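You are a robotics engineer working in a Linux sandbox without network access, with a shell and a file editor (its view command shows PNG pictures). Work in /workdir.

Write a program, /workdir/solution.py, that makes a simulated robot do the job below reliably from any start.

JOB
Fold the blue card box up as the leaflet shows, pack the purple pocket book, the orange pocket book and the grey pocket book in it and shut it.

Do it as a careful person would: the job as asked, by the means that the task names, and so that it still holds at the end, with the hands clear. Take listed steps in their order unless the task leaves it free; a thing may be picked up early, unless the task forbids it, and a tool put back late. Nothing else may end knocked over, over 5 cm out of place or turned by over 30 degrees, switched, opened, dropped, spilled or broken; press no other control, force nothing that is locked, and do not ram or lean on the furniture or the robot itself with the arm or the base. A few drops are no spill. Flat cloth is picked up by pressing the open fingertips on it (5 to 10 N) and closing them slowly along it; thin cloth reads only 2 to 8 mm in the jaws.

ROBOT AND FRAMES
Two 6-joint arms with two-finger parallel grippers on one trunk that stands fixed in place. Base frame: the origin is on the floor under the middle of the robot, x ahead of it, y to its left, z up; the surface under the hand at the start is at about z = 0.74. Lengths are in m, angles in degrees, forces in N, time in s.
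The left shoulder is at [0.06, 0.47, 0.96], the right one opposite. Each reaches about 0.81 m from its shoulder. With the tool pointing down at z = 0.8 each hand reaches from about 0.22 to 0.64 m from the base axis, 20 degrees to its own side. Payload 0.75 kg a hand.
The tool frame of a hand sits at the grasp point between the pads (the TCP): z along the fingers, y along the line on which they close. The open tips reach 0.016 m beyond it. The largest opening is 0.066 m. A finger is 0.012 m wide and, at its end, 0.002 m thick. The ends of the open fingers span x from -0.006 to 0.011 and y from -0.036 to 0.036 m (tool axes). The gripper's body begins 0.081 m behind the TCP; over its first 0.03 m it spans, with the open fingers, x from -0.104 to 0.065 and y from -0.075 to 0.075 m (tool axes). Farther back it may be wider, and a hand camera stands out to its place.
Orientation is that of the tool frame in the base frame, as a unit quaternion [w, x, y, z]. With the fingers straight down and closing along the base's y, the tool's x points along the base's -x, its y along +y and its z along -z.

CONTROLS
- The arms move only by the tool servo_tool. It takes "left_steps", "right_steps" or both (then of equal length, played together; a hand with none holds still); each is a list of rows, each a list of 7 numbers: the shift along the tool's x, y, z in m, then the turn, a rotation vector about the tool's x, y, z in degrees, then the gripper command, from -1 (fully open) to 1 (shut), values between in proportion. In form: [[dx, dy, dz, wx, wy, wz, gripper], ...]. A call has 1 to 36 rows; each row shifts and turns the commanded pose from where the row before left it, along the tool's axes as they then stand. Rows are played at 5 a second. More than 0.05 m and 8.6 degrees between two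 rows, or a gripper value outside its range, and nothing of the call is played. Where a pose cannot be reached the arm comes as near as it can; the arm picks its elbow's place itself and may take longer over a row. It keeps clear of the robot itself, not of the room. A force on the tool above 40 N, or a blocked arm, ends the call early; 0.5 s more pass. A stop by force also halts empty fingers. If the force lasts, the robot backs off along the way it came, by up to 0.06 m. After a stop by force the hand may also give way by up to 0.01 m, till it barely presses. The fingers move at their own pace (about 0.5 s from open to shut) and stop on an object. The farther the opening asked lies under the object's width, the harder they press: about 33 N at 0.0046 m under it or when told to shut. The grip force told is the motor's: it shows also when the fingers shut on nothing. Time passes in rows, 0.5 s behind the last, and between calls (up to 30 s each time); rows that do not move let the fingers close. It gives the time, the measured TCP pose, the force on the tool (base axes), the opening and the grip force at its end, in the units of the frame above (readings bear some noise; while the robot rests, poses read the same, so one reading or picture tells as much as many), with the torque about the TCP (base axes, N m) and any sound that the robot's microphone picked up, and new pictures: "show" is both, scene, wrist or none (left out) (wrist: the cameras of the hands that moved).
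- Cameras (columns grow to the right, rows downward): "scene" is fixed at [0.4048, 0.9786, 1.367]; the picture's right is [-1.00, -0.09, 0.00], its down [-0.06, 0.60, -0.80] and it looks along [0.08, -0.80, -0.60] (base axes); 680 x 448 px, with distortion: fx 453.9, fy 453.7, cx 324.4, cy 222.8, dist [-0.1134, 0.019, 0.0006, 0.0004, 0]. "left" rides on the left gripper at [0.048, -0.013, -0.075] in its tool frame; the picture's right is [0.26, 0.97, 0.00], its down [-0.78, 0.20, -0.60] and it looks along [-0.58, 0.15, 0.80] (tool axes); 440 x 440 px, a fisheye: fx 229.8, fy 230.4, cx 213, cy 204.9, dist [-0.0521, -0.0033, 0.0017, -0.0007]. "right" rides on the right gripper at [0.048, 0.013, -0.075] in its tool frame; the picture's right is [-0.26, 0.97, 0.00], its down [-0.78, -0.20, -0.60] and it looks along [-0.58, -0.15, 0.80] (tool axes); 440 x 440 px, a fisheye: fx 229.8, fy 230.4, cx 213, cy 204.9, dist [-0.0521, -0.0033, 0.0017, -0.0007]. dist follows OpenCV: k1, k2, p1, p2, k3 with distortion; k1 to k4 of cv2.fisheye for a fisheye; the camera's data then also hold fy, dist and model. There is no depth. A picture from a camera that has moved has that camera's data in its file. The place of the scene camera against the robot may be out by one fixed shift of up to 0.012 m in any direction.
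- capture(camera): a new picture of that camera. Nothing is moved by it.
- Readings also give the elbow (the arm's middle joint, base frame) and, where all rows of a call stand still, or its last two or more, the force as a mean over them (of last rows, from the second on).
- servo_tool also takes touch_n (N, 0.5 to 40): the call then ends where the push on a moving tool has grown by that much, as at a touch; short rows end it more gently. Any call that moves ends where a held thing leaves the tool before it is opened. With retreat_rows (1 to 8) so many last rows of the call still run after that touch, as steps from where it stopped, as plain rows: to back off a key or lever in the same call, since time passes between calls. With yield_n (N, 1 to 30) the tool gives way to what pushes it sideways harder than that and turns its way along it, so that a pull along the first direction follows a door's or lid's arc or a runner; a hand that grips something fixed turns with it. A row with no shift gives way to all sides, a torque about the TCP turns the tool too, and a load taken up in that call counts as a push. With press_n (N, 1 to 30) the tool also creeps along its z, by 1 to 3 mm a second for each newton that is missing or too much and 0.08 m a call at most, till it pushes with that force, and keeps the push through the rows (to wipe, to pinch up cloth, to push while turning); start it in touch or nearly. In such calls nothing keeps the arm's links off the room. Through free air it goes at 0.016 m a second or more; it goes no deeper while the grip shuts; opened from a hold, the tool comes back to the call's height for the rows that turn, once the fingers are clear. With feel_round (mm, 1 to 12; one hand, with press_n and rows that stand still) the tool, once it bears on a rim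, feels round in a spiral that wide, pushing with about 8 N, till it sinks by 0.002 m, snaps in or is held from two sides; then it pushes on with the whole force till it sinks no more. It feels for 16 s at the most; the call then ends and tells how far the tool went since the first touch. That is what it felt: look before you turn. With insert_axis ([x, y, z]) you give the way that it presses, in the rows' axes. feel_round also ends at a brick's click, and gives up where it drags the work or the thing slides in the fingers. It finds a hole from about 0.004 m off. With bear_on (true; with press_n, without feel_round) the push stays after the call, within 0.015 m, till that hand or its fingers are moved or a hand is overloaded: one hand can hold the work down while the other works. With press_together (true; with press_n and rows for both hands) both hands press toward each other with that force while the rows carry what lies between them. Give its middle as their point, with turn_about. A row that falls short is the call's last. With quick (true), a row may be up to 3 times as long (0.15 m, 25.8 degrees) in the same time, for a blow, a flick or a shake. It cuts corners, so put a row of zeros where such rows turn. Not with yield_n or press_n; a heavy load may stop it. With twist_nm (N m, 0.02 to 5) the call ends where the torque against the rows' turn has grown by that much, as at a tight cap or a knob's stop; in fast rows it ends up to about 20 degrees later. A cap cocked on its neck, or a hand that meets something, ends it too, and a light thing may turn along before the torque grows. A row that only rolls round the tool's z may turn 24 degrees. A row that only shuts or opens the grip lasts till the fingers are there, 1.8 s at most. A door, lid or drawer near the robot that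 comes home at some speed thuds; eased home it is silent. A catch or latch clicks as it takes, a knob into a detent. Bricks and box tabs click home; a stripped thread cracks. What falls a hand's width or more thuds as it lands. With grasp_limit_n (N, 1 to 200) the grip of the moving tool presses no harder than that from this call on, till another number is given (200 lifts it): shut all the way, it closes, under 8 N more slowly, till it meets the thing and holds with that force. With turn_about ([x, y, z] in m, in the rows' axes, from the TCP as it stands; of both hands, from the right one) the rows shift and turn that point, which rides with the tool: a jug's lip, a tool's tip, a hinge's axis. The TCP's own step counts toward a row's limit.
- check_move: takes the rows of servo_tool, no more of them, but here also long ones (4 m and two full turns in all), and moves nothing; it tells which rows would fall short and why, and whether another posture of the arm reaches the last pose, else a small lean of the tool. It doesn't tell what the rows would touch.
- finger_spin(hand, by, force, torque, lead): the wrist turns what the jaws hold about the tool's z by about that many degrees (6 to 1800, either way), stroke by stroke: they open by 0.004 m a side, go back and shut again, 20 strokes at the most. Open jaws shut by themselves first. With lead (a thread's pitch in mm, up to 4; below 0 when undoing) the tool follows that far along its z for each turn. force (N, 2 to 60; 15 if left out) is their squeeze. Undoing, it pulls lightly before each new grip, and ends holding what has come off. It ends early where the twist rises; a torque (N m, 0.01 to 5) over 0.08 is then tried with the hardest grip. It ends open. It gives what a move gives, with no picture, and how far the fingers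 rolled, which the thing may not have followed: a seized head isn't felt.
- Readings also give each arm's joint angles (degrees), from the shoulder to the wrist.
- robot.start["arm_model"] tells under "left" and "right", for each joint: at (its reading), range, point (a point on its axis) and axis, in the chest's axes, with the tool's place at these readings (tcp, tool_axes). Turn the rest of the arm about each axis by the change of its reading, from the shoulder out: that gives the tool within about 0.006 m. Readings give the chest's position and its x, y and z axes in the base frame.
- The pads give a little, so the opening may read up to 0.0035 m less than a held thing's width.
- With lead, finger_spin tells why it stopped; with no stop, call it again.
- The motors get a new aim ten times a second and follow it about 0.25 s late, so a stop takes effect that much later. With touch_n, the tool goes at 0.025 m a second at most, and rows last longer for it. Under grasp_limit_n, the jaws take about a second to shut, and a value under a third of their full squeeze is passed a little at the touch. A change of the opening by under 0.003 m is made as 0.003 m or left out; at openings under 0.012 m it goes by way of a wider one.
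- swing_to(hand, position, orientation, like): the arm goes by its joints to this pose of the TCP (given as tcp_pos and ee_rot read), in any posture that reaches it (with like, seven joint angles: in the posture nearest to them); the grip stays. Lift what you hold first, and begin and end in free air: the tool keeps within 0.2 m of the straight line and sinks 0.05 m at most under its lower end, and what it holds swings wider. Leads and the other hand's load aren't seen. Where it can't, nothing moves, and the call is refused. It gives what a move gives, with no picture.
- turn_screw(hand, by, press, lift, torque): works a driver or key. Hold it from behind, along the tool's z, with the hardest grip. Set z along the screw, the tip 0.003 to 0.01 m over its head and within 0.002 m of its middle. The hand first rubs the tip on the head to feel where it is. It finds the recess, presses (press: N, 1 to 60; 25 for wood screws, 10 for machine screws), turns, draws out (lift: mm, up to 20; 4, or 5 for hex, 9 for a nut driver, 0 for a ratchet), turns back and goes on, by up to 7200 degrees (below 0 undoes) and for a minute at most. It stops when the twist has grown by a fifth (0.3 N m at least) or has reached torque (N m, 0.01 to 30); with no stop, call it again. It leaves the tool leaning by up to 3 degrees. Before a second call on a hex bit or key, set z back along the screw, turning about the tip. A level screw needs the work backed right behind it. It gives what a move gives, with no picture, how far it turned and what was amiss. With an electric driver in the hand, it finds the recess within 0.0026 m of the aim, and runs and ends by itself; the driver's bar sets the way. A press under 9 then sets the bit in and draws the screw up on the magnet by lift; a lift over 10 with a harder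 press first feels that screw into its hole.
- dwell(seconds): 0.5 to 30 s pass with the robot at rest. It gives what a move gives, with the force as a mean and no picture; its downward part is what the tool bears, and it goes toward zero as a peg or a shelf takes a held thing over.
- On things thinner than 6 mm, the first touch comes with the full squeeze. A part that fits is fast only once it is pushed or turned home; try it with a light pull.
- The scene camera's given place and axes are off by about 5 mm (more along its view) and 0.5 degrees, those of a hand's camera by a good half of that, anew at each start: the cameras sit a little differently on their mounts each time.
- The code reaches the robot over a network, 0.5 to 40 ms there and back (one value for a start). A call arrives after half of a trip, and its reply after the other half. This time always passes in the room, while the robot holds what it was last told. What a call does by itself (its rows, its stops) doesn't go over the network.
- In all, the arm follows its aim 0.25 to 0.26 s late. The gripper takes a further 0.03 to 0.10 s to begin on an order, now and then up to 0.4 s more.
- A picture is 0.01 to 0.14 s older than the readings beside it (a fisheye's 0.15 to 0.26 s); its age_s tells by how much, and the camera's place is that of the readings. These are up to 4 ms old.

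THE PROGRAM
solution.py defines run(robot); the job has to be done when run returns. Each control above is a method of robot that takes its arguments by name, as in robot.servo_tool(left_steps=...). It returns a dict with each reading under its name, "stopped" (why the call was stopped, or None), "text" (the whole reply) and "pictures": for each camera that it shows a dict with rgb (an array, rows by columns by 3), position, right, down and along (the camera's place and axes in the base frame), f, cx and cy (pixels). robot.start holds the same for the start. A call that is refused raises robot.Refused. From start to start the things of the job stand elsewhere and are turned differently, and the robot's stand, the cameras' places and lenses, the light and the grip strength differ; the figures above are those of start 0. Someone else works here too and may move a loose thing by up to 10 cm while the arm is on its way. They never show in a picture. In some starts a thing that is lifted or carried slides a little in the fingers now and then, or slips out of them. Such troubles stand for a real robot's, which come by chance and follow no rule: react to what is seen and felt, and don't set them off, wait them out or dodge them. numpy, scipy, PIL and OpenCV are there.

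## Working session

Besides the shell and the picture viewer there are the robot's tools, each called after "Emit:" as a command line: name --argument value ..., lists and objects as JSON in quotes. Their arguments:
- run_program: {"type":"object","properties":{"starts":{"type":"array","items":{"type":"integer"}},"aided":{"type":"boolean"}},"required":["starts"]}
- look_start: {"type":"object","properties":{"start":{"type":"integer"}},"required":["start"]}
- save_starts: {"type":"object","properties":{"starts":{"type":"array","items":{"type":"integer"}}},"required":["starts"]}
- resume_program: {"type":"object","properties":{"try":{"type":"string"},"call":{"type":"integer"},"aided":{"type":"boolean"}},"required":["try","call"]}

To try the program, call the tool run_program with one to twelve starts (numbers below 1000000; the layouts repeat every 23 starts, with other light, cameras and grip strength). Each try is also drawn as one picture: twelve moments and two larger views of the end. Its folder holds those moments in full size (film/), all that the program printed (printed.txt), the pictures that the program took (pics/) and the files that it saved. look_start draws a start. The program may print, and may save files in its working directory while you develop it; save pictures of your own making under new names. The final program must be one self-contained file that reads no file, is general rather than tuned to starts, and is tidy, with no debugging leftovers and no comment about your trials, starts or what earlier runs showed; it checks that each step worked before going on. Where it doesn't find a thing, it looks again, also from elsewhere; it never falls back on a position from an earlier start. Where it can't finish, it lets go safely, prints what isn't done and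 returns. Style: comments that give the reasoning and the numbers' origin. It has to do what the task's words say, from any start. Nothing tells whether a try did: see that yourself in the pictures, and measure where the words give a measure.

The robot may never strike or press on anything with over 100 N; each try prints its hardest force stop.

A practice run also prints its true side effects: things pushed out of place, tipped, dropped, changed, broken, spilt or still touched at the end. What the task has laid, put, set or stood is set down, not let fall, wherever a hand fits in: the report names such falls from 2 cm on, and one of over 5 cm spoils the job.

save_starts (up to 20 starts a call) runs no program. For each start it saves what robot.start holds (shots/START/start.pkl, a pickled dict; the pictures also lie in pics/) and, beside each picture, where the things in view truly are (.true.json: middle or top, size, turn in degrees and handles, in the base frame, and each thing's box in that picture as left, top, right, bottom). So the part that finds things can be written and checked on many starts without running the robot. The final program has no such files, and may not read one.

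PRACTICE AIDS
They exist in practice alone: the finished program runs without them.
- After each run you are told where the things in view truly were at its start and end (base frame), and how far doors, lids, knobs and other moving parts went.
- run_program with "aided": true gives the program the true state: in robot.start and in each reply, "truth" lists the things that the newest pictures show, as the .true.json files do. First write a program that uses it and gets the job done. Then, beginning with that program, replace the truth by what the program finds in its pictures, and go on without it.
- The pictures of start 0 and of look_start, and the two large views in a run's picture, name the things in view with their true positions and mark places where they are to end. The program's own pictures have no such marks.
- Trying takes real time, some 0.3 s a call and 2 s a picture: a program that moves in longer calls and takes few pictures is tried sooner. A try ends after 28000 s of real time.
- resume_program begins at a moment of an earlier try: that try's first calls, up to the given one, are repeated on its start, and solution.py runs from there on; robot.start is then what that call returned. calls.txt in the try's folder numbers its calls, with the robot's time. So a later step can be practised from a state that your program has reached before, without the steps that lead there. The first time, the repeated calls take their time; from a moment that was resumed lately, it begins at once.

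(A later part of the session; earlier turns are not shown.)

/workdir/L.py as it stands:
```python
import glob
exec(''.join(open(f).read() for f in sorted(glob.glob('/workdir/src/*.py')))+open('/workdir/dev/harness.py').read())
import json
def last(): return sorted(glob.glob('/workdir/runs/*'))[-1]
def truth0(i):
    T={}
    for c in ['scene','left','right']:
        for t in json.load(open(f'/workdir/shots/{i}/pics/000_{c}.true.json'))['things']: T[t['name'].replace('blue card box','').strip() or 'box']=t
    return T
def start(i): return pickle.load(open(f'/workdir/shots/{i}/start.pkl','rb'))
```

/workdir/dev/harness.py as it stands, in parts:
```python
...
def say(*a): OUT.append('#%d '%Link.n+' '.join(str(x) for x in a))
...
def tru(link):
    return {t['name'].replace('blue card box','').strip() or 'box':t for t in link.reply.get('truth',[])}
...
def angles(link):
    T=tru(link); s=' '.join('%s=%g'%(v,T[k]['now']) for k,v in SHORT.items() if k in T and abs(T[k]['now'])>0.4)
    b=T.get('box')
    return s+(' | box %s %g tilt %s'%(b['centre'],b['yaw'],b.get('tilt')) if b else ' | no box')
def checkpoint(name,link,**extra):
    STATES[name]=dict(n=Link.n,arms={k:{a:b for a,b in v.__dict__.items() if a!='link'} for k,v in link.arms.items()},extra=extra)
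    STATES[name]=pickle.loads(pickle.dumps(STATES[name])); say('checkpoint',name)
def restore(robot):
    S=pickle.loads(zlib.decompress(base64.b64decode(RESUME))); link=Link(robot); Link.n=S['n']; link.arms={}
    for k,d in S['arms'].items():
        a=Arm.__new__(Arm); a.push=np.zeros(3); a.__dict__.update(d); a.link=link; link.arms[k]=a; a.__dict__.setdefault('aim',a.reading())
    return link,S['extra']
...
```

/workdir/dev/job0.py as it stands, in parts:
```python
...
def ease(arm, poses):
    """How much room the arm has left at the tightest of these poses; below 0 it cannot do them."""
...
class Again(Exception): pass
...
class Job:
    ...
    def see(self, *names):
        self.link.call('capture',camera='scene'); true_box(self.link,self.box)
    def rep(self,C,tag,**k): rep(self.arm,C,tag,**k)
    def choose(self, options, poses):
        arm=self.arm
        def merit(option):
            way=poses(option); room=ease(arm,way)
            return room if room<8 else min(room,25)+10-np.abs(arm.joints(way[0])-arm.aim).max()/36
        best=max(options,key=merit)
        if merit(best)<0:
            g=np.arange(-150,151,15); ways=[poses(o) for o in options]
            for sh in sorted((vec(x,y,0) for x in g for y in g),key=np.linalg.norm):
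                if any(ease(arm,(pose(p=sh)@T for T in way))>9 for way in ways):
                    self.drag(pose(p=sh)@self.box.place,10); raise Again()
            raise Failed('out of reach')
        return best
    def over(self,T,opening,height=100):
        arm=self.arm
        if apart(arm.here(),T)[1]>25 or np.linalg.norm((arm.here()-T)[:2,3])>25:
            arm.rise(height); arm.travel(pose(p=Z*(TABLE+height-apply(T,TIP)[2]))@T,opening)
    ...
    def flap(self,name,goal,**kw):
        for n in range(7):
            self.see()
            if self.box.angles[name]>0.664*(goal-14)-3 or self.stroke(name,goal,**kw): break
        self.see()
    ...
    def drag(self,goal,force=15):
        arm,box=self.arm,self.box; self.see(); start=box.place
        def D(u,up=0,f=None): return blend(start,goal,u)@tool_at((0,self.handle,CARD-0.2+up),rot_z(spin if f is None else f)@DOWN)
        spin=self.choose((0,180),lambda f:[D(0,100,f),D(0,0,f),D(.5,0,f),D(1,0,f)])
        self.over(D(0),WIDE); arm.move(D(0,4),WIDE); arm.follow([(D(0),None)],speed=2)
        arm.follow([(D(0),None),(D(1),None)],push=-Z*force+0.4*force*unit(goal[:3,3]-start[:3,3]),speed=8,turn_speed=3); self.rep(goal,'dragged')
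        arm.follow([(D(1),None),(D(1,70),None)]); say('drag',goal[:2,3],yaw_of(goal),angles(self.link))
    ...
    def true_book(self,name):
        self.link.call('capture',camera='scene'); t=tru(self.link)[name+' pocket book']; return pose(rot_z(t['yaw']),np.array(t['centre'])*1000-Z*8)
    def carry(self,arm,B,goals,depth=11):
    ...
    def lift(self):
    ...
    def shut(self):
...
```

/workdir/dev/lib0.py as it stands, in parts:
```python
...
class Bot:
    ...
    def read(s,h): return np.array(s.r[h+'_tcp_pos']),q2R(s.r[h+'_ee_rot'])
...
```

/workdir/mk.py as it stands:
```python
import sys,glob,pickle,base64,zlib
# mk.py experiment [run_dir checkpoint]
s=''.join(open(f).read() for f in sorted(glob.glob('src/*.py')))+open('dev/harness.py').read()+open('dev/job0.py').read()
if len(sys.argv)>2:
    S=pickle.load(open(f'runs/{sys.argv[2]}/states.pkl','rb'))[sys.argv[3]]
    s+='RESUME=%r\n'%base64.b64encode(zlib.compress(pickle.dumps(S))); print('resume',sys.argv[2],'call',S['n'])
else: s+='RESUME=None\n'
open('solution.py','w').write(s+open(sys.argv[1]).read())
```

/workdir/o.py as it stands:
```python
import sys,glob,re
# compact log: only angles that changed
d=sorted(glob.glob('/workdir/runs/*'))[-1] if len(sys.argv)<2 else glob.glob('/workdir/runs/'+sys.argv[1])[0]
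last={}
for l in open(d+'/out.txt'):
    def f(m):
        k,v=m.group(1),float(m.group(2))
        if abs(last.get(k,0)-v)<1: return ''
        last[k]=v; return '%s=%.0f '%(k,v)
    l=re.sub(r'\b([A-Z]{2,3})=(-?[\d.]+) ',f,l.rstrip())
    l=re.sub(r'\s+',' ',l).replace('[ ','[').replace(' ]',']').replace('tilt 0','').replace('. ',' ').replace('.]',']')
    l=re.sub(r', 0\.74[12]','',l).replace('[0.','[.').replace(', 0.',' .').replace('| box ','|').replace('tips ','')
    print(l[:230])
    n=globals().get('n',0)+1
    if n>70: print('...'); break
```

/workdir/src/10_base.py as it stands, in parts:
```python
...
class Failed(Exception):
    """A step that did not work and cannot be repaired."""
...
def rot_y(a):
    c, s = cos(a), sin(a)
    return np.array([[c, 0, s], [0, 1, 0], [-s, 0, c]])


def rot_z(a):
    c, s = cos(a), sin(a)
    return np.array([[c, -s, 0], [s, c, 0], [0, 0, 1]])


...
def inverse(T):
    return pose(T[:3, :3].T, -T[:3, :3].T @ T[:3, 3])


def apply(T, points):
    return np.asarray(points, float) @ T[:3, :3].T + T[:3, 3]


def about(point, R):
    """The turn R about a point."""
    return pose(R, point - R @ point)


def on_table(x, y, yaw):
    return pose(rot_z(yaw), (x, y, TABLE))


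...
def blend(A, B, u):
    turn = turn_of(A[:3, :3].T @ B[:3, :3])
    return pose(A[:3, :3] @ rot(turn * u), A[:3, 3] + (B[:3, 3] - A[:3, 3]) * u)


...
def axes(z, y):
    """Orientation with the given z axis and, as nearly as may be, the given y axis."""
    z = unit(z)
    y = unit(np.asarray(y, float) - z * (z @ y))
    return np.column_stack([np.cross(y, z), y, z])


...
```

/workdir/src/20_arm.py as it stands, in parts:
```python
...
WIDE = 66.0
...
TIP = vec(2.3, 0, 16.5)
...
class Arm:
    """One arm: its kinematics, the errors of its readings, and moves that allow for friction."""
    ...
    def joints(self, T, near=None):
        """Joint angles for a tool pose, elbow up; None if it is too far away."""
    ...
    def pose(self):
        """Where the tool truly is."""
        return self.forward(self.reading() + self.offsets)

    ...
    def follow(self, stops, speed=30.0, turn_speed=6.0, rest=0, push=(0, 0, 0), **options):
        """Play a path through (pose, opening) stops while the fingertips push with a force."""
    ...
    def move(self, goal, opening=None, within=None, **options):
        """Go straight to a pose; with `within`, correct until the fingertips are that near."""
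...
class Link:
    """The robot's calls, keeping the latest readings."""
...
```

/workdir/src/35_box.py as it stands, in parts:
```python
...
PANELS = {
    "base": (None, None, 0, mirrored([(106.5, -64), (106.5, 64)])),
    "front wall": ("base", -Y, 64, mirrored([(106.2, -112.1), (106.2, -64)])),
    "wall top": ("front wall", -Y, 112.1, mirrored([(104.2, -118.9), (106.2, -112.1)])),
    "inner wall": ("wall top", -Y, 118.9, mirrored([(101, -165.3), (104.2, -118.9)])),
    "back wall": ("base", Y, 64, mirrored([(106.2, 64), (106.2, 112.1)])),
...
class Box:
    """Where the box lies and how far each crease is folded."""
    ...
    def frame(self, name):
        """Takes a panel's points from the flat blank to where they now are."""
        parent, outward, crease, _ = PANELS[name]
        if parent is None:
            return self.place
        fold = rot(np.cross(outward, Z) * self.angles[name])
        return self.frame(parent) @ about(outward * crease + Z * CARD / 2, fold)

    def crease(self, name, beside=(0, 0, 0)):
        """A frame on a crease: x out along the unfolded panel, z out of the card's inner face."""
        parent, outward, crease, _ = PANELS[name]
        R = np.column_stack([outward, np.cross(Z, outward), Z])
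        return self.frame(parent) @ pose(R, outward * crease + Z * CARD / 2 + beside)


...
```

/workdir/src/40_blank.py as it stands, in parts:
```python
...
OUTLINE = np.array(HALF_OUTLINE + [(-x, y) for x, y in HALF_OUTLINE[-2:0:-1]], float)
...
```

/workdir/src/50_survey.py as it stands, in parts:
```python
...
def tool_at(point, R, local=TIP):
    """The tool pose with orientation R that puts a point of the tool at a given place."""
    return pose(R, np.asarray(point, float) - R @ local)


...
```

Emit:
resume_program --try "047_start4" --call 336 --aided true

```text
start 4: the program ran to its end; ended at 603 s after 25 calls; force stops 0; side effects: none; picture: runs/050_start4/film.png
truly, at the start (base frame, m): blue card box middle [0.367, 0.157, 0.741], turned -74.0 degrees; purple pocket book middle [0.413, -0.101, 0.748], turned 72.0 degrees; blue card box inside top [0.369, 0.157, 0.743], turned -74.0 degrees; orange pocket book middle [0.335, -0.221, 0.748], turned 152.0 degrees; grey pocket book middle [0.337, -0.456, 0.748], turned 105.0 degrees; blue card box right front ear middle [0.318, 0.006, 0.741], turned to -0.0 degrees (shut 90.0, open 0.0); blue card box right side middle [0.404, 0.031, 0.741], turned to 0.0 degrees (shut 90.0, open 0.0); blue card box front wall middle [0.283, 0.132, 0.741], turned to -0.0 degrees (shut 90.0, open 0.0); blue card box wall top middle [0.256, 0.124, 0.741], turned to -0.0 degrees (shut 90.0, open 0.0); blue card box inner wall middle [0.231, 0.117, 0.741], turned to -0.0 degrees (shut 90.0, open 0.0); blue card box right back ear middle [0.488, 0.056, 0.741], turned to 0.0 degrees (shut 90.0, open 0.0); blue card box back wall middle [0.452, 0.182, 0.741], turned to -0.0 degrees (shut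 90.0, open 0.0); blue card box left front ear middle [0.244, 0.257, 0.741], turned to -0.0 degrees (shut 90.0, open 0.0); blue card box left side middle [0.33, 0.282, 0.741], turned to 0.0 degrees (shut 90.0, open 0.0); letter i block middle [0.245, -0.217, 0.752], turned -88.0 degrees; blue card box right lid wing middle [0.568, 0.091, 0.741], turned to 0.0 degrees (shut 90.0, open 0.0)
truly, at the end (base frame, m): blue card box middle [0.469, 0.207, 0.742], turned -77.0 degrees; purple pocket book middle [0.582, 0.234, 0.752], turned 103.0 degrees; blue card box inside top [0.47, 0.208, 0.743], turned -77.0 degrees; orange pocket book middle [0.335, -0.221, 0.748], turned 152.0 degrees; grey pocket book middle [0.337, -0.456, 0.748], turned 105.0 degrees; blue card box wall top middle [0.409, 0.193, 0.79], turned to 90.3 degrees (shut 90.0, open 0.0); blue card box inner wall middle [0.413, 0.194, 0.766], turned to 88.9 degrees (shut 90.0, open 0.0); blue card box front wall middle [0.406, 0.192, 0.766], turned to 89.4 degrees (shut 90.0, open 0.0); blue card box right side middle [0.493, 0.104, 0.766], turned to 91.6 degrees (shut 90.0, open 0.0); blue card box left side middle [0.444, 0.311, 0.766], turned to 90.1 degrees (shut 90.0, open 0.0); blue card box right back ear middle [0.55, 0.145, 0.765], turned to 81.5 degrees (shut 90.0, open 0.0); blue card box left back ear middle [0.514, 0.3, 0.765], turned to 79.8 degrees (shut 90.0, open 0.0); blue card box back wall middle [0.554, 0.228, 0.742], turned to -0.1 degrees (shut 90.0, open 0.0); blue card box lid middle [0.635, 0.247, 0.741], turned to 0.1 degrees (shut 90.0, open 0.0); blue card box right lid wing middle [0.666, 0.131, 0.742], turned to 1.1 degrees (shut 90.0, open 0.0); blue card box left lid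 wing middle [0.61, 0.364, 0.742], turned to 0.0 degrees (shut 90.0, open 0.0)
truly, parts that move: blue card box right front ear turns from 90 (shut) to 0 (open) degrees: -0 at the start, -0 to -0 on the way, -0 at the end; blue card box right side turns from 90 (shut) to 0 (open) degrees: 0 at the start, 0 to 91.6 on the way, 91.6 at the end; blue card box front wall turns from 90 (shut) to 0 (open) degrees: -0 at the start, -0 to 90 on the way, 89.4 at the end; blue card box wall top turns from 90 (shut) to 0 (open) degrees: -0 at the start, -0 to 90.3 on the way, 90.3 at the end; blue card box inner wall turns from 90 (shut) to 0 (open) degrees: -0 at the start, -0 to 109.5 on the way, 88.9 at the end; blue card box right back ear turns from 90 (shut) to 0 (open) degrees: 0 at the start, 0 to 81.5 on the way, 81.5 at the end; blue card box back wall turns from 90 (shut) to 0 (open) degrees: -0 at the start, -0.2 to -0 on the way, -0.1 at the end; blue card box left front ear turns from 90 (shut) to 0 (open) degrees: -0 at the start, -0 to -0 on the way, -0 at the end
```

```bash
cd /workdir && python3 o.py
```

```text
#344 pinch [-0.2 -66 23.4] [-0.2 -57.5 23.4] open 8.5 15.9 F [0 0 2] LS=90 RS=92 LBE=80 RBE=82 FW=90 WT=71 IW=110 RW=1 |[.469 .207] -77 
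#345 down [-0.2 -65.9 23.3] [-0.2 -57.4 23.3] open 8.5 16.3 F [-1 -1 5] |[.469 .207] -77 
#345 [90.0, 70.7, 109.4]
#346 down [-0 -65.7 23.3] [-0 -57.2 23.3] open 8.5 16.0 F [-3 -2 9] |[.469 .207] -77 
#346 [90.0, 70.8, 109.3]
#347 down [.3 -65.5 23] [.3 -57 23] open 8.5 16.2 F [-2 -1 12] WT=72 IW=108 |[.469 .207] -76 
#347 [89.9, 72.5, 107.6]
#348 down [.2 -65.5 22.8] [.3 -57 22.8] open 8.5 16.4 F [-3 -2 13] WT=75 IW=106 |[.469 .207] -76 
#348 [89.8, 74.6, 105.6]
#349 SOUND heard: click, click
#349 down [.8 -64.9 22.1] [.8 -56.2 22.2] open 8.7 16.4 F [-4 -3 17] WT=80 IW=100 |[.47 .207] -76 
#349 [89.7, 80.2, 100.2]
#350 open [.9 -72.6 18] [1 -48.9 18.1] open 23.7 0.1 F [4 4 -3] IW=99 |[.47 .207] -76 
#357 ridge 8 [32.3 -57.3 51.7] [-33.5 -57.5 51.6] open 65.8 0.0 F [-1 0 9] |[.47 .207] -76 
#358 ridge 16 [32.3 -57.1 51] [-33.5 -57.4 50.9] open 65.8 0.0 F [3 3 15] WT=88 IW=91 |[.47 .207] -76 
#359 ridge 25 [32.2 -57.2 50.7] [-33.6 -57.3 50.6] open 65.8 0.0 F [3 3 24] WT=90 IW=89 |[.47 .207] -76 
#361 |[.469 .207] -77 
#361 checkpoint clicked
```

```bash
cd /workdir && cat >> dev/job0.py <<'EOF'
    def haul(self,goal):
        arm,box=self.arm,self.box; self.see(); start=box.place
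        def D(u,up=0,f=None): return blend(start,goal,u)@tool_at((0,-60.7,22+up),axes(-Z,(f or flip)*Y))
        flip=self.choose((1,-1),lambda f:[D(0,80,f),D(0,0,f),D(.5,0,f),D(1,0,f)])
        self.over(D(0),30); arm.move(D(0,38),30,within=2); arm.follow([(D(0),None)],speed=10); arm.follow([(D(0),0)],rest=2,grasp_limit_n=200)
        arm.follow([(D(1),None)],speed=10,turn_speed=3); self.rep(goal,'hauled')
        arm.follow([(D(1),30)],rest=1); arm.follow([(D(1,70),None)])
EOF
cat > dev/e15.py <<'EOF'
def main(robot):
    link,ex=restore(robot); L=link.arms['left']; J=Job(link,L,Box(ex['box'])); a=J.box.angles
    def nodrag(goal,f): raise Failed('drag %s'%goal[:2,3])
    J.drag=nodrag
    J.haul(on_table(367,155,-74))
    J.flap('left lid wing',156)
    J.haul(on_table(315,205,-70))
    J.flap('right lid wing',156)
    checkpoint('wings',link,box=J.box.place)
    J.see(); J.carry(L,J.true_book('purple'),[J.box.place@pose(p=(0,8,3))])
    checkpoint('packed',link,box=J.box.place)
    J.flap('lid flap',140)
    checkpoint('flap',link,box=J.box.place)
    J.lift()
    checkpoint('lifted',link,box=J.box.place); J.see()
    if a['back wall']>25: J.shut()
EOF
python3 mk.py dev/e15.py 050_start4 clicked
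```

```text
resume 050_start4 call 361
```

Emit:
resume_program --try "050_start4" --call 361 --aided true

```text
start 4: the program ran to its end; ended at 616 s after 10 calls; force stops 0; side effects: none; picture: runs/051_start4/film.png
truly, at the start (base frame, m): blue card box middle [0.367, 0.157, 0.741], turned -74.0 degrees; purple pocket book middle [0.413, -0.101, 0.748], turned 72.0 degrees; blue card box inside top [0.369, 0.157, 0.743], turned -74.0 degrees; orange pocket book middle [0.335, -0.221, 0.748], turned 152.0 degrees; grey pocket book middle [0.337, -0.456, 0.748], turned 105.0 degrees; blue card box right front ear middle [0.318, 0.006, 0.741], turned to -0.0 degrees (shut 90.0, open 0.0); blue card box right side middle [0.404, 0.031, 0.741], turned to 0.0 degrees (shut 90.0, open 0.0); blue card box front wall middle [0.283, 0.132, 0.741], turned to -0.0 degrees (shut 90.0, open 0.0); blue card box wall top middle [0.256, 0.124, 0.741], turned to -0.0 degrees (shut 90.0, open 0.0); blue card box inner wall middle [0.231, 0.117, 0.741], turned to -0.0 degrees (shut 90.0, open 0.0); blue card box right back ear middle [0.488, 0.056, 0.741], turned to 0.0 degrees (shut 90.0, open 0.0); blue card box back wall middle [0.452, 0.182, 0.741], turned to -0.0 degrees (shut 90.0, open 0.0); blue card box left front ear middle [0.244, 0.257, 0.741], turned to -0.0 degrees (shut 90.0, open 0.0); blue card box left side middle [0.33, 0.282, 0.741], turned to 0.0 degrees (shut 90.0, open 0.0); letter i block middle [0.245, -0.217, 0.752], turned -88.0 degrees; blue card box right lid wing middle [0.568, 0.091, 0.741], turned to 0.0 degrees (shut 90.0, open 0.0)
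truly, at the end (base frame, m): blue card box middle [0.367, 0.155, 0.742], turned -74.0 degrees; purple pocket book middle [0.479, 0.187, 0.752], turned 106.0 degrees; blue card box inside top [0.368, 0.155, 0.743], turned -74.0 degrees; orange pocket book middle [0.335, -0.221, 0.748], turned 152.0 degrees; grey pocket book middle [0.337, -0.456, 0.748], turned 105.0 degrees; blue card box wall top middle [0.308, 0.138, 0.79], turned to 90.3 degrees (shut 90.0, open 0.0); blue card box inner wall middle [0.312, 0.139, 0.766], turned to 88.9 degrees (shut 90.0, open 0.0); blue card box front wall middle [0.305, 0.137, 0.766], turned to 89.4 degrees (shut 90.0, open 0.0); blue card box right side middle [0.396, 0.053, 0.766], turned to 91.5 degrees (shut 90.0, open 0.0); blue card box left side middle [0.337, 0.257, 0.766], turned to 90.1 degrees (shut 90.0, open 0.0); blue card box right back ear middle [0.451, 0.097, 0.765], turned to 81.5 degrees (shut 90.0, open 0.0); blue card box left back ear middle [0.407, 0.25, 0.766], turned to 79.8 degrees (shut 90.0, open 0.0); blue card box back wall middle [0.452, 0.179, 0.742], turned to -0.2 degrees (shut 90.0, open 0.0); blue card box lid middle [0.531, 0.202, 0.741], turned to 0.2 degrees (shut 90.0, open 0.0); blue card box right lid wing middle [0.567, 0.088, 0.742], turned to 1.1 degrees (shut 90.0, open 0.0); blue card box left lid wing middle [0.501, 0.318, 0.742], turned to 0.1 degrees (shut 90.0, open 0.0)
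truly, parts that move: blue card box right front ear turns from 90 (shut) to 0 (open) degrees: -0 at the start, -0 to -0 on the way, -0 at the end; blue card box right side turns from 90 (shut) to 0 (open) degrees: 0 at the start, 0 to 91.6 on the way, 91.5 at the end; blue card box front wall turns from 90 (shut) to 0 (open) degrees: -0 at the start, -0 to 90 on the way, 89.4 at the end; blue card box wall top turns from 90 (shut) to 0 (open) degrees: -0 at the start, -0 to 90.8 on the way, 90.3 at the end; blue card box inner wall turns from 90 (shut) to 0 (open) degrees: -0 at the start, -0 to 109.5 on the way, 88.9 at the end; blue card box right back ear turns from 90 (shut) to 0 (open) degrees: 0 at the start, 0 to 81.5 on the way, 81.5 at the end; blue card box back wall turns from 90 (shut) to 0 (open) degrees: -0 at the start, -0.6 to -0 on the way, -0.2 at the end; blue card box left front ear turns from 90 (shut) to 0 (open) degrees: -0 at the start, -0 to -0 on the way, -0 at the end
EXC
```

```bash
cd /workdir && python3 o.py
```

```text
#368 hauled [.4 -64 22.9] [.3 -55.6 22.9] open 8.4 32.6 F [6 2 -5] LS=90 RS=92 LBE=80 RBE=82 FW=90 WT=91 IW=90 RW=1 |[.367 .155 .743] -74 
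#371 Traceback (most recent call last):
 File "solution.py", line 680, in run
 try: main(robot)
 ~~~~^^^^^^^
 File "solution.py", line 903, in main
 J.flap('left lid wing',156)
 ~~~~~~^^^^^^^^^^^^^^^^^^^^^
 File "solution.py", line 792, in flap
 if self.box.angles[name]>0.664*(goal-14)-3 or self.stroke(name,goal,**kw): break
 ~~~~~~~~~~~^^^^^^^^^^^^^^^^
 File "solution.py", line 725, in g
 try: return f(self,*a,**k)
 ~^^^^^^^^^^^^^
 File "solution.py", line 769, in stroke
 flip=self.choose((1,-1),lambda f:[P(0,WIDE,100,0,f)]+[P(a,WIDE,0,0,f) for a in np.linspace(0,top,5)]+[P(top,20,0,0,f)])
 File "solution.py", line 747, in choose
 self.drag(pose(p=sh)@self.box.place,10); raise Again()
 ~~~~~~~~~^^^^^^^^^^^^^^^^^^^^^^^^^^^^^^
 File "solution.py", line 900, in nodrag
 def nodrag(goal,f): raise Failed('drag %s'%goal[:2,3])
 ^^^^^^^^^^^^^^^^^^^^^^^^^^^^^^^^^^
<run_path>.Failed: drag [321.78 184.87]
```

```bash
cd /workdir && cat > t1.py <<'EOF'
from L import *
exec(open('dev/job0.py').read())
class R: start=start(4)
link=Link(R); arm=Arm(link,'left'); box=Box(on_table(367,155,-74))
C=box.crease('left lid wing',Y*186); d=21
for f in (1,-1):
  for phi,o in ((0,66),(22,66),(45,66),(45,20)):
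    T=C@tool_at((-d-1.8,0,1.3),rot_y(-phi)@axes(-Z,f*X),TIP+(0,-f*(o/2+1.8),0)); print(f,phi,arm.joints(T),ease(arm,[T]))
EOF
python3 t1.py
```

```text
1 0 [18.58 41.97 85.91 -0.   52.12 34.58] 28.025031390714886
1 22 [ 25.99  51.19  67.78 -16.62  76.71  48.07] 18.80609120387426
1 45 [ 31.74  70.07  36.58 -29.88 107.38  47.54] -0.0721301734719475
1 45 [ 32.78  80.27  18.94 -30.75 114.32  44.46] -10.267379023788905
-1 0 [  18.9    41.4    87.08   -0.     51.52 -145.1 ] 28.60062151539033
-1 22 [  26.32   50.53   69.12  -16.58   76.14 -131.44] 19.468617004969573
-1 45 [  32.07   68.84   39.11  -29.51  106.41 -131.5 ] 1.1586987405327989
-1 45 [  33.11   77.29   25.01  -29.9   111.82 -133.54] -7.2863837311763575
```

```bash
cd /workdir && cat > t1.py <<'EOF'
from L import *
exec(open('dev/job0.py').read())
class R: start=start(4)
link=Link(R); arm=Arm(link,'left')
H=cv2.convexHull(apply(on_table(367,157,-74),np.c_[OUTLINE,0*OUTLINE[:,0]])[:,:2].astype(np.float32))
for pl in ((345,105,-30),(335,110,-45),(335,100,-20)):
  box=Box(on_table(*pl))
  for n in ('left lid wing','right lid wing','lid flap'):
    C=box.crease(n,Y*186*('wing' in n)); d=21
    print(pl,n,[round(ease(arm,[C@tool_at((-d-1.8,0,1.3),rot_y(-phi)@axes(-Z,f*X),TIP+(0,-f*(o/2+1.8),0)) for phi,o in ((0,66),(22,66),(45,66),(45,20))])) for f in (1,-1)],round(cv2.pointPolygonTest(H,tuple(C[:2,3]),True)))
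EOF
python3 t1.py
```

```text
(345, 105, -30) left lid wing [18, 18] -4
(345, 105, -30) right lid wing [-29, -29] 100
(345, 105, -30) lid flap [26, -52] 33
(335, 110, -45) left lid wing [13, 13] 11
(335, 110, -45) right lid wing [-28, -28] 101
(335, 110, -45) lid flap [25, -45] 71
(335, 100, -20) left lid wing [14, 14] -10
(335, 100, -20) right lid wing [-35, -35] 103
(335, 100, -20) lid flap [27, -3] 13
```

```bash
cd /workdir && python3 - <<'EOF'
s=open('dev/job0.py').read()
a=s.index("    def choose("); b=s.index("    def over(")
s=s[:a]+'''    locked=False
    def choose(self, options, poses, pressed=()):
        arm,box=self.arm,self.box
        def merit(option):
            way=poses(option); room=ease(arm,way)
            return room if room<8 else min(room,25)+10-np.abs(arm.joints(way[0])-arm.aim).max()/36
        keep=dict(box.angles); best=max(options,key=merit)
        if merit(best)<0:
            ways=[poses(o) for o in options]; box.angles.update(keep); g=np.arange(-165,166,15)
            pts=np.vstack([apply(box.frame(n),np.c_[np.array(p[3]),np.zeros(len(p[3]))]) for n,p in PANELS.items()])
            first=apply(self.first,np.c_[OUTLINE,0*OUTLINE[:,0]])[:,:2]
            H=cv2.convexHull(first.astype(np.float32)); Fr=cv2.convexHull(np.vstack([first,first+(-300,0),first+(0,300),first+(-300,300)]).astype(np.float32))
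            ins=lambda H,P:min(cv2.pointPolygonTest(H,(p[0],p[1]),True) for p in P)
            mid=apply(box.place,(0,50,0))
            Ms=[pose(p=(x,y,0))@about(mid,rot_z(t)) for x in g for y in g for t in range(-40,41,10)]
            for M in sorted(Ms,key=lambda M:((apply(M,pts)-pts)**2).sum()):
                P=apply(M,pts)
                if P[:,0].min()<min(200,pts[:,0].min()) or ins(H,apply(M,[mid]))<60 or (len(pressed) and ins(H,apply(M,pressed))<10) or ins(Fr,P)<-40: continue
                if any(ease(arm,(M@T for T in way))>9 for way in ways):
                    self.haul(M@box.place) if self.locked else self.drag(M@box.place,10)
                    raise Again()
            raise Failed('out of reach')
        return best
'''+s[b:]
s=s.replace("+[P(top,20,0,0,f)])","+[P(top,20,0,0,f)],apply(C,[(0,0,0),(-d,0,0)]))")
open('dev/job0.py','w').write(s)
EOF
cat > dev/e15.py <<'EOF'
def main(robot):
    link,ex=restore(robot); L=link.arms['left']; J=Job(link,L,Box(ex['box'])); a=J.box.angles; J.locked=True; J.first=on_table(367,157,-74)
    J.flap('left lid wing',156)
    J.flap('right lid wing',156)
    checkpoint('wings',link,box=J.box.place)
    J.see(); J.carry(L,J.true_book('purple'),[J.box.place@pose(p=(0,8,3))])
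    checkpoint('packed',link,box=J.box.place)
    J.flap('lid flap',140)
    checkpoint('flap',link,box=J.box.place)
    J.lift()
    checkpoint('lifted',link,box=J.box.place); J.see()
    if a['back wall']>25: J.shut()
EOF
python3 mk.py dev/e15.py 050_start4 clicked
```

```text
resume 050_start4 call 361
```

Emit:
resume_program --try "050_start4" --call 361 --aided true

```text
start 4: the program ran to its end; ended at 930 s after 205 calls; force stops 0; side effects: none; picture: runs/052_start4/film.png
truly, at the start (base frame, m): blue card box middle [0.367, 0.157, 0.741], turned -74.0 degrees; purple pocket book middle [0.413, -0.101, 0.748], turned 72.0 degrees; blue card box inside top [0.369, 0.157, 0.743], turned -74.0 degrees; orange pocket book middle [0.335, -0.221, 0.748], turned 152.0 degrees; grey pocket book middle [0.337, -0.456, 0.748], turned 105.0 degrees; blue card box right front ear middle [0.318, 0.006, 0.741], turned to -0.0 degrees (shut 90.0, open 0.0); blue card box right side middle [0.404, 0.031, 0.741], turned to 0.0 degrees (shut 90.0, open 0.0); blue card box front wall middle [0.283, 0.132, 0.741], turned to -0.0 degrees (shut 90.0, open 0.0); blue card box wall top middle [0.256, 0.124, 0.741], turned to -0.0 degrees (shut 90.0, open 0.0); blue card box inner wall middle [0.231, 0.117, 0.741], turned to -0.0 degrees (shut 90.0, open 0.0); blue card box right back ear middle [0.488, 0.056, 0.741], turned to 0.0 degrees (shut 90.0, open 0.0); blue card box back wall middle [0.452, 0.182, 0.741], turned to -0.0 degrees (shut 90.0, open 0.0); blue card box left front ear middle [0.244, 0.257, 0.741], turned to -0.0 degrees (shut 90.0, open 0.0); blue card box left side middle [0.33, 0.282, 0.741], turned to 0.0 degrees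 (shut 90.0, open 0.0); letter i block middle [0.245, -0.217, 0.752], turned -88.0 degrees; blue card box right lid wing middle [0.568, 0.091, 0.741], turned to 0.0 degrees (shut 90.0, open 0.0)
truly, at the end (base frame, m): blue card box middle [0.344, 0.258, 0.741], turned -97.0 degrees; purple pocket book middle [0.351, 0.256, 0.751], turned 82.0 degrees; blue card box inside top [0.346, 0.258, 0.743], turned -97.0 degrees; orange pocket book middle [0.335, -0.221, 0.748], turned 152.0 degrees; grey pocket book middle [0.337, -0.456, 0.748], turned 105.0 degrees; blue card box lid flap middle [0.592, 0.227, 0.746], turned to 12.1 degrees (shut 90.0, open 0.0); blue card box lid middle [0.514, 0.237, 0.741], turned to 0.0 degrees (shut 90.0, open 0.0); blue card box right lid wing middle [0.504, 0.136, 0.759], turned to 90.3 degrees (shut 90.0, open 0.0); blue card box left lid wing middle [0.53, 0.337, 0.759], turned to 94.2 degrees (shut 90.0, open 0.0); blue card box back wall middle [0.432, 0.247, 0.741], turned to -0.0 degrees (shut 90.0, open 0.0); blue card box right back ear middle [0.399, 0.172, 0.765], turned to 81.4 degrees (shut 90.0, open 0.0); blue card box left back ear middle [0.419, 0.33, 0.765], turned to 79.8 degrees (shut 90.0, open 0.0); blue card box right side middle [0.331, 0.153, 0.766], turned to 91.4 degrees (shut 90.0, open 0.0); blue card box left side middle [0.358, 0.364, 0.766], turned to 90.1 degrees (shut 90.0, open 0.0); blue card box wall top middle [0.284, 0.266, 0.79], turned to 90.3 degrees (shut 90.0, open 0.0); blue card box inner wall middle [0.288, 0.266, 0.766], turned to 88.8 degrees (shut 90.0, open 0.0)
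truly, parts that move: blue card box right front ear turns from 90 (shut) to 0 (open) degrees: -0 at the start, -0 to -0 on the way, -0 at the end; blue card box right side turns from 90 (shut) to 0 (open) degrees: 0 at the start, 0 to 91.6 on the way, 91.4 at the end; blue card box front wall turns from 90 (shut) to 0 (open) degrees: -0 at the start, -0 to 89.6 on the way, 89.4 at the end; blue card box wall top turns from 90 (shut) to 0 (open) degrees: -0 at the start, -0 to 90.8 on the way, 90.3 at the end; blue card box inner wall turns from 90 (shut) to 0 (open) degrees: -0 at the start, -0 to 88.8 on the way, 88.8 at the end; blue card box right back ear turns from 90 (shut) to 0 (open) degrees: 0 at the start, 0 to 81.5 on the way, 81.4 at the end; blue card box back wall turns from 90 (shut) to 0 (open) degrees: -0 at the start, -0.5 to -0 on the way, -0 at the end; blue card box left front ear turns from 90 (shut) to 0 (open) degrees: -0 at the start, -0 to -0 on the way, -0 at the end
EXC
```

```bash
cd /workdir && python3 o.py
```

```text
#369 hauled [-0 -54.7 23.2] [-0 -63.1 23.2] open 8.4 33.0 F [3 4 -5] LS=90 RS=92 LBE=80 RBE=82 FW=90 WT=91 RW=1 |[.334 .253 .744] -97 
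#380 top 45 d=21.0 o0=62.4/61.0 O=50.2 [-20.6 1 2.7] [6 1.1 28.5] open 37.0 0.0 F [4 3 17] LW=3 |[.334 .254] -96 
#383 |[.334 .253] -96 
#390 top 45 d=21.0 o0=62.2/60.9 O=49.4 [-20.3 0.3 2.4] [14.4 0.6 36.5] open 48.6 5.5 F [7 7 22] LW=74 |[.334 .253] -96 
#394 LW=40 |[.333 .252] -97 
#401 top 45 d=29.5 o0=43.8/60.0 O=19.1 [-29.9 -0.5 2.2] [-6.7 -0.5 24.9] open 32.5 0.1 F [6 5 21] LW=118 |[.333 .252] -97 
#402 closed g=156 end=12.5 [-29.5 0.3 2] [-22 0.3 9.5] open 10.6 0.1 F [4 2 21] LW=161 |[.333 .253] -97 
#406 LW=94 |[.333 .252] -97 
#421 top 45 d=21.0 o0=60.3/61.0 O=49.9 [12.9 -1 35.9] [-20.1 -1 2.7] open 46.8 7.4 F [5 5 20] RW=68 |[.332 .255] -97 
#425 RW=36 |[.332 .256] -97 
#435 top 45 d=27.9 o0=45.7/60.1 O=18.0 [-7.2 0.7 23.2] [-28.1 0.9 2] open 29.8 0.0 F [6 7 18] RW=116 |[.331 .257] -97 
#436 closed g=156 end=12.5 [-20.2 -0.5 9.8] [-27.7 -0.5 2] open 10.9 0.1 F [3 8 20] RW=154 |[.329 .256] -97 
#440 RW=90 |[.33 .257] -97 
#451 top 35 d=46.0 o0=48.6/46.3 O=36.2 [-6.8 -2.1 28.9] [-45.7 -1.3 2] open 47.3 0.1 F [3 1 20] RW=110 |[.33 .257] -97 
#452 closed g=156 end=21.1 [-26.8 -1.4 14.3] [-44.6 -1.4 1.6] open 21.9 0.0 F [4 4 21] RW=152 |[.33 .257] -97 
#456 RW=90 |[.33 .257] -97 
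#457 checkpoint wings
#459 carry 23.723766392845498 0 0
#465 book gap 53.199999999999996
#472 checkpoint packed
#485 top 45 d=21.9 o0=60.1/61.0 O=49.6 [-24.8 1.3 2] [.6 1.6 27.2] open 35.8 0.1 F [-6 3 26] |[.325 .258] -97 
#488 |[.33 .259] -97 
#499 top 45 d=21.9 o0=63.8/61.0 O=49.6 [-24 0 1.8] [1.6 0.1 27.1] open 36.0 0.0 F [-9 3 26] |[.33 .258] -97 
#502 |[.333 .259] -97 
#513 top 45 d=21.9 o0=63.8/61.0 O=49.6 [-22.1 -0.5 1.9] [3.7 -0.2 27.5] open 36.4 0.1 F [-9 3 27] |[.335 .258] -97 
#516 |[.336 .258] -97 
#527 top 45 d=21.9 o0=62.2/61.0 O=49.6 [-20.9 -0.8 1.9] [5.9 -0.4 28.5] open 37.8 0.0 F [-1 1 17] |[.337 .257] -97 
#530 |[.338 .258] -97 
#538 top 45 d=21.9 o0=62.1/61.0 O=49.6 [-21.4 -0.3 1.8] [5.4 0.1 28.5] open 37.8 0.0 F [-0 2 16] |[.339 .257] -97 
#541 |[.34 .258] -97 
#548 top 45 d=21.9 o0=62.2/61.0 O=49.6 [-21.2 0.2 1.8] [5.6 0.6 28.5] open 37.9 0.1 F [-8 3 26] |[.341 .257] -97 
#551 |[.342 .259] -97 
#561 top 45 d=21.9 o0=63.4/61.0 O=49.6 [-20.4 -0.1 2.1] [5 0.4 27.6] open 36.0 0.0 F [-2 1 16] FL=12 |[.345 .257] -97 
#564 |[.344 .258] -97 
#565 checkpoint flap
#566 Traceback (most recent call last):
 File "solution.py", line 680, in run
 try: main(robot)
 ~~~~^^^^^^^
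 File "solution.py", line 917, in main
 J.lift()
 ~~~~~~^^
 File "solution.py", line 725, in g
 try: return f(self,*a,**k)
 ~^^^^^^^^^^^^^
 File "solution.py", line 865, in lift
 flip=self.choose((1,-1),lambda f:[G(0,f0,60,f)]+[G(l,fl,0,f) for l,fl in path[::2]])
 File "solution.py", line 758, in choose
 raise Failed('out of reach')
<run_path>.Failed: out of reach
```

```bash
cd /workdir && grep -l "^#[0-9]* -1.5 22 12" runs/*/out.txt | while read f; do echo $f; cut -c1-330 $f | tail -8; done
```

```text
runs/043_start4/out.txt
#188 -1.5 22 12 o59.2 f10 z0.6/-1.0 w0 i0 | o59.2 f10 z0.6/-1.0 w0 i0 | o59.2 f10 z0.7/0.4 w1 i1 | o58.9 f10 z1.0/4.8 w4 i4 | o58.7 f10 z0.9/9.7 w7 i6
#199 -0.5 22 12 o59.2 f10 z1.1/0.4 w1 i0 | o59.2 f10 z1.1/0.4 w1 i0 | o59.1 f10 z1.0/0.8 w1 i1 | o58.9 f9 z1.2/5.2 w4 i3 | o58.7 f10 z1.3/10.0 w6 i6
#211 -2.4 10 6 o58.7 f7 z1.1/-1.4 w1 i1 | o58.7 f6 z1.1/-1.4 w1 i1 | o58.5 f6 z1.2/1.1 w3 i2 | o58.3 f5 z1.5/5.2 w5 i4 | o58.0 f5 z1.5/10.3 w8 i7
#222 -1.5 10 6 o58.9 f7 z1.2/-0.3 w0 i0 | o58.9 f8 z1.2/-0.3 w0 i0 | o58.9 f7 z1.2/1.2 w1 i1 | o58.8 f6 z1.5/5.6 w4 i3 | o58.5 f6 z1.3/10.1 w6 i6
#234 -2.4 10 3 o57.4 f8 z1.2/-1.2 w0 i0 | o52.9 f11 z1.2/-1.0 w1 i0 | o52.9 f3 z1.4/1.1 w2 i1 | o52.8 f4 z1.2/4.6 w4 i3 | o52.6 f2 z1.3/9.5 w7 i6
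#246 -1.5 10 3 o57.3 f12 z1.2/-0.2 w0 i0 | o57.1 f3 z1.2/-0.2 w0 i0 | o57.1 f3 z1.2/1.1 w1 i1 | o56.9 f2 z1.5/5.1 w4 i3 | o56.7 f2 z1.4/10.1 w7 i6
#257 -2.4 6 2 o57.8 f4 z1.3/-1.2 w0 i0 | o57.8 f4 z1.3/-1.2 w0 i0 | o57.8 f3 z1.3/1.0 w2 i1 | o57.6 f4 z1.4/5.2 w4 i4 | o57.4 f2 z1.4/10.2 w7 i6
#272 -2.4 10 4 o58.3 f4 z1.1/-1.4 w0 i0 | o58.3 f4 z1.1/-1.4 w0 i0 | o58.3 f4 z1.2/1.1 w2 i2 | o58.2 f4 z1.4/5.2 w4 i4 | o57.9 f2 z1.5/10.5 w8 i7 | o55.2 f4 z1.2/14.6 w10 i9 | o54.8 f3 z1.7/20.4 w14 i12 | o49.6 f0 z2.1/23.6 w0 i0 | o49.6 f0 z2.4/28.7 w0 i0
```

```bash
cd /workdir && cat > dev/e18.py <<'EOF'
def main(robot):
    link,ex=restore(robot); arm=link.arms['left']; J=Job(link,arm,Box(ex['box'])); box=J.box; a=box.angles
    for p0,press,lim,side in ((-1.2,21,9,4),(-1.2,8,9,0),(-0.6,21,9,0),(-1.2,21,16,4)):
        J.see(); C=box.crease('lid flap'); d=21.9; Lf=39.1
        if a['lid flap']>10: break
        def P(phi,o,up=0,drift=0,f=None):
            f=f or flip
            return C@tool_at((-d-1.8-drift,0,1.3+up),rot_y(-phi)@axes(-Z,f*X),TIP+(0,-f*(o/2+1.8),0))
        flip=J.choose((1,-1),lambda f:[P(0,WIDE,100,0,f)]+[P(x,WIDE,0,0,f) for x in np.linspace(0,45,5)])
        J.over(P(p0,WIDE),WIDE); F=-Z*press; out=[]
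        def note():
            r=link.reply; T=tru(link); o=r['left_opening']*1000; t=apply(inverse(C)@arm.pose(),[TIP+(0,-flip*o/2,0),TIP+(0,flip*o/2,0)])
            out.append('o%.1f f%.0f x%.1f/%.1f z%.1f/%.1f a%.0f'%(o,r['left_grasp_force'],t[0,0],t[1,0],t[0,2],t[1,2],T['lid flap']['now']))
        arm.move(P(p0,WIDE,4),WIDE,speed=15,within=1.0); arm.follow([(P(p0,WIDE),None)],speed=1.5); arm.follow([(P(p0,WIDE),None)],push=F); note()
        F=F-C[:3,0]*side
        arm.follow([(P(p0,d+Lf),38)],rest=6,push=F,grasp_limit_n=lim); note()
        for phi in (0,2,5,9,14,20):
            arm.follow([(P(phi,d+Lf,0,0.07*phi),None)],push=F,turn_speed=1.5); note()
        say(p0,press,lim,' | '.join(out[:4])); say(' | '.join(out[4:]))
        arm.follow([(P(0,WIDE),WIDE)],push=-6*Z,rest=2); arm.follow([(P(0,WIDE,25),WIDE)])
EOF
python3 mk.py dev/e18.py 052_start4 packed
```

```text
resume 052_start4 call 472
```

Emit:
resume_program --try "052_start4" --call 472 --aided true

```text
start 4: the program ran to its end; ended at 856 s after 67 calls; force stops 0; side effects: none; picture: runs/053_start4/film.png
truly, at the start (base frame, m): blue card box middle [0.367, 0.157, 0.741], turned -74.0 degrees; purple pocket book middle [0.413, -0.101, 0.748], turned 72.0 degrees; blue card box inside top [0.369, 0.157, 0.743], turned -74.0 degrees; orange pocket book middle [0.335, -0.221, 0.748], turned 152.0 degrees; grey pocket book middle [0.337, -0.456, 0.748], turned 105.0 degrees; blue card box right front ear middle [0.318, 0.006, 0.741], turned to -0.0 degrees (shut 90.0, open 0.0); blue card box right side middle [0.404, 0.031, 0.741], turned to 0.0 degrees (shut 90.0, open 0.0); blue card box front wall middle [0.283, 0.132, 0.741], turned to -0.0 degrees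 (shut 90.0, open 0.0); blue card box wall top middle [0.256, 0.124, 0.741], turned to -0.0 degrees (shut 90.0, open 0.0); blue card box inner wall middle [0.231, 0.117, 0.741], turned to -0.0 degrees (shut 90.0, open 0.0); blue card box right back ear middle [0.488, 0.056, 0.741], turned to 0.0 degrees (shut 90.0, open 0.0); blue card box back wall middle [0.452, 0.182, 0.741], turned to -0.0 degrees (shut 90.0, open 0.0); blue card box left front ear middle [0.244, 0.257, 0.741], turned to -0.0 degrees (shut 90.0, open 0.0); blue card box left side middle [0.33, 0.282, 0.741], turned to 0.0 degrees (shut 90.0, open 0.0); letter i block middle [0.245, -0.217, 0.752], turned -88.0 degrees; blue card box right lid wing middle [0.568, 0.091, 0.741], turned to 0.0 degrees (shut 90.0, open 0.0)
truly, at the end (base frame, m): blue card box middle [0.321, 0.256, 0.741], turned -97.0 degrees; purple pocket book middle [0.328, 0.254, 0.751], turned 83.0 degrees; blue card box inside top [0.323, 0.256, 0.743], turned -97.0 degrees; orange pocket book middle [0.335, -0.221, 0.748], turned 152.0 degrees; grey pocket book middle [0.337, -0.456, 0.748], turned 105.0 degrees; blue card box lid flap middle [0.569, 0.228, 0.742], turned to 0.1 degrees (shut 90.0, open 0.0); blue card box lid middle [0.491, 0.237, 0.742], turned to -0.0 degrees (shut 90.0, open 0.0); blue card box right lid wing middle [0.482, 0.135, 0.759], turned to 90.3 degrees (shut 90.0, open 0.0); blue card box left lid wing middle [0.505, 0.336, 0.759], turned to 94.2 degrees (shut 90.0, open 0.0); blue card box back wall middle [0.409, 0.246, 0.741], turned to 0.0 degrees (shut 90.0, open 0.0); blue card box right back ear middle [0.376, 0.17, 0.765], turned to 81.4 degrees (shut 90.0, open 0.0); blue card box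 left back ear middle [0.395, 0.328, 0.765], turned to 79.8 degrees (shut 90.0, open 0.0); blue card box right side middle [0.309, 0.151, 0.766], turned to 91.4 degrees (shut 90.0, open 0.0); blue card box left side middle [0.333, 0.362, 0.766], turned to 90.1 degrees (shut 90.0, open 0.0); blue card box wall top middle [0.26, 0.263, 0.79], turned to 90.3 degrees (shut 90.0, open 0.0); blue card box front wall middle [0.257, 0.263, 0.766], turned to 89.4 degrees (shut 90.0, open 0.0)
truly, parts that move: blue card box right front ear turns from 90 (shut) to 0 (open) degrees: -0 at the start, -0 to -0 on the way, -0 at the end; blue card box right side turns from 90 (shut) to 0 (open) degrees: 0 at the start, 0 to 91.6 on the way, 91.4 at the end; blue card box front wall turns from 90 (shut) to 0 (open) degrees: -0 at the start, -0 to 89.6 on the way, 89.4 at the end; blue card box wall top turns from 90 (shut) to 0 (open) degrees: -0 at the start, -0 to 90.8 on the way, 90.3 at the end; blue card box inner wall turns from 90 (shut) to 0 (open) degrees: -0 at the start, -0 to -0 on the way, -0 at the end; blue card box right back ear turns from 90 (shut) to 0 (open) degrees: 0 at the start, 0 to 81.5 on the way, 81.4 at the end; blue card box back wall turns from 90 (shut) to 0 (open) degrees: -0 at the start, -0.5 to -0 on the way, 0 at the end; blue card box left front ear turns from 90 (shut) to 0 (open) degrees: -0 at the start, -0 to -0 on the way, -0 at the end
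```

```bash
cd /workdir && python3 o.py
```

```text
#489 -1.2 21 9 o65.3 f0 x-22.8/42.5 z0.9/-0.3 a0 | o62.5 f8 x-25.8/36.6 z1.0/-0.6 a0 | o62.4 f8 x-26.7/35.7 z1.0/0.0 a1 | o62.2 f8 x-26.5/35.7 z1.0/2.0 a4
#489 o62.1 f6 x-26.8/35.1 z1.1/5.6 a9 | o42.4 f2 x-25.6/16.5 z1.1/6.1 a0 | o37.6 f2 x-24.9/12.0 z1.1/8.3 a0 | o37.0 f0 x-24.8/10.5 z1.3/12.4 a0
#505 -1.2 8 9 o66.0 f0 x-21.6/44.4 z1.0/-0.4 a0 | o60.7 f6 x-23.0/37.7 z1.1/-0.1 a0 | o60.7 f6 x-23.0/37.7 z1.2/0.8 a2 | o60.6 f6 x-23.0/37.6 z1.2/2.9 a5
#505 o60.3 f9 x-23.1/37.0 z1.2/6.1 a10 | o41.7 f1 x-17.5/23.8 z1.3/7.1 a0 | o38.9 f0 x-16.7/21.2 z1.2/9.7 a0 | o38.5 f0 x-16.5/19.9 z1.6/14.2 a0
#520 -0.6 21 9 o65.5 f0 x-20.4/45.1 z0.8/0.2 a0 | o62.4 f6 x-20.6/41.8 z0.9/0.7 a0 | o61.1 f7 x-21.0/40.1 z1.0/1.0 a-0 | o42.6 f4 x-20.1/22.5 z0.6/1.0 a0
#520 o38.9 f3 x-19.5/19.3 z0.8/2.8 a0 | o38.5 f2 x-19.4/18.8 z1.2/5.9 a0 | o38.1 f0 x-19.6/17.7 z0.9/9.0 a0 | o37.5 f0 x-19.4/16.2 z1.2/12.9 a0
#537 -1.2 21 16 o65.4 f0 x-21.0/44.4 z1.1/-0.1 a0 | o60.1 f16 x-22.1/37.9 z1.2/-0.2 a0 | o60.1 f16 x-22.7/37.4 z1.0/0.4 a1 | o60.0 f16 x-23.3/36.7 z1.1/2.5 a4
#537 o59.8 f16 x-23.3/36.3 z1.1/5.4 a8 | o39.8 f2 x-21.6/17.9 z1.1/6.0 a0 | o37.0 f0 x-21.3/14.9 z1.2/8.8 a0 | o36.6 f0 x-21.3/13.6 z1.1/12.3 a0
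```

```bash
cd /workdir && python3 - <<'EOF'
s=open('dev/e18.py').read()
s=s.replace("((-1.2,21,9,4),(-1.2,8,9,0),(-0.6,21,9,0),(-1.2,21,16,4))","((-3.2,10,5,0),(-2.6,10,5,0),(-2.0,10,5,0),(-2.0,10,5,1))")
s=s.replace("        if a['lid flap']>10: break\n","")
s=s.replace("""        for phi in (0,2,5,9,14,20):
            arm.follow([(P(phi,d+Lf,0,0.07*phi),None)],push=F,turn_speed=1.5); note()""","""        for phi in (0,3,5,7,8,9) if not side else (0,3,5,9,14,20,30):
            arm.follow([(P(phi,d+Lf,0,0.07*phi),None)],push=-Z*21-C[:3,0]*(2 if phi<4 else 4),turn_speed=1.5,grasp_limit_n=5 if phi<1 else 10); note()""")
open('dev/e18.py','w').write(s)
EOF
python3 mk.py dev/e18.py 052_start4 packed
```

```text
resume 052_start4 call 472
```

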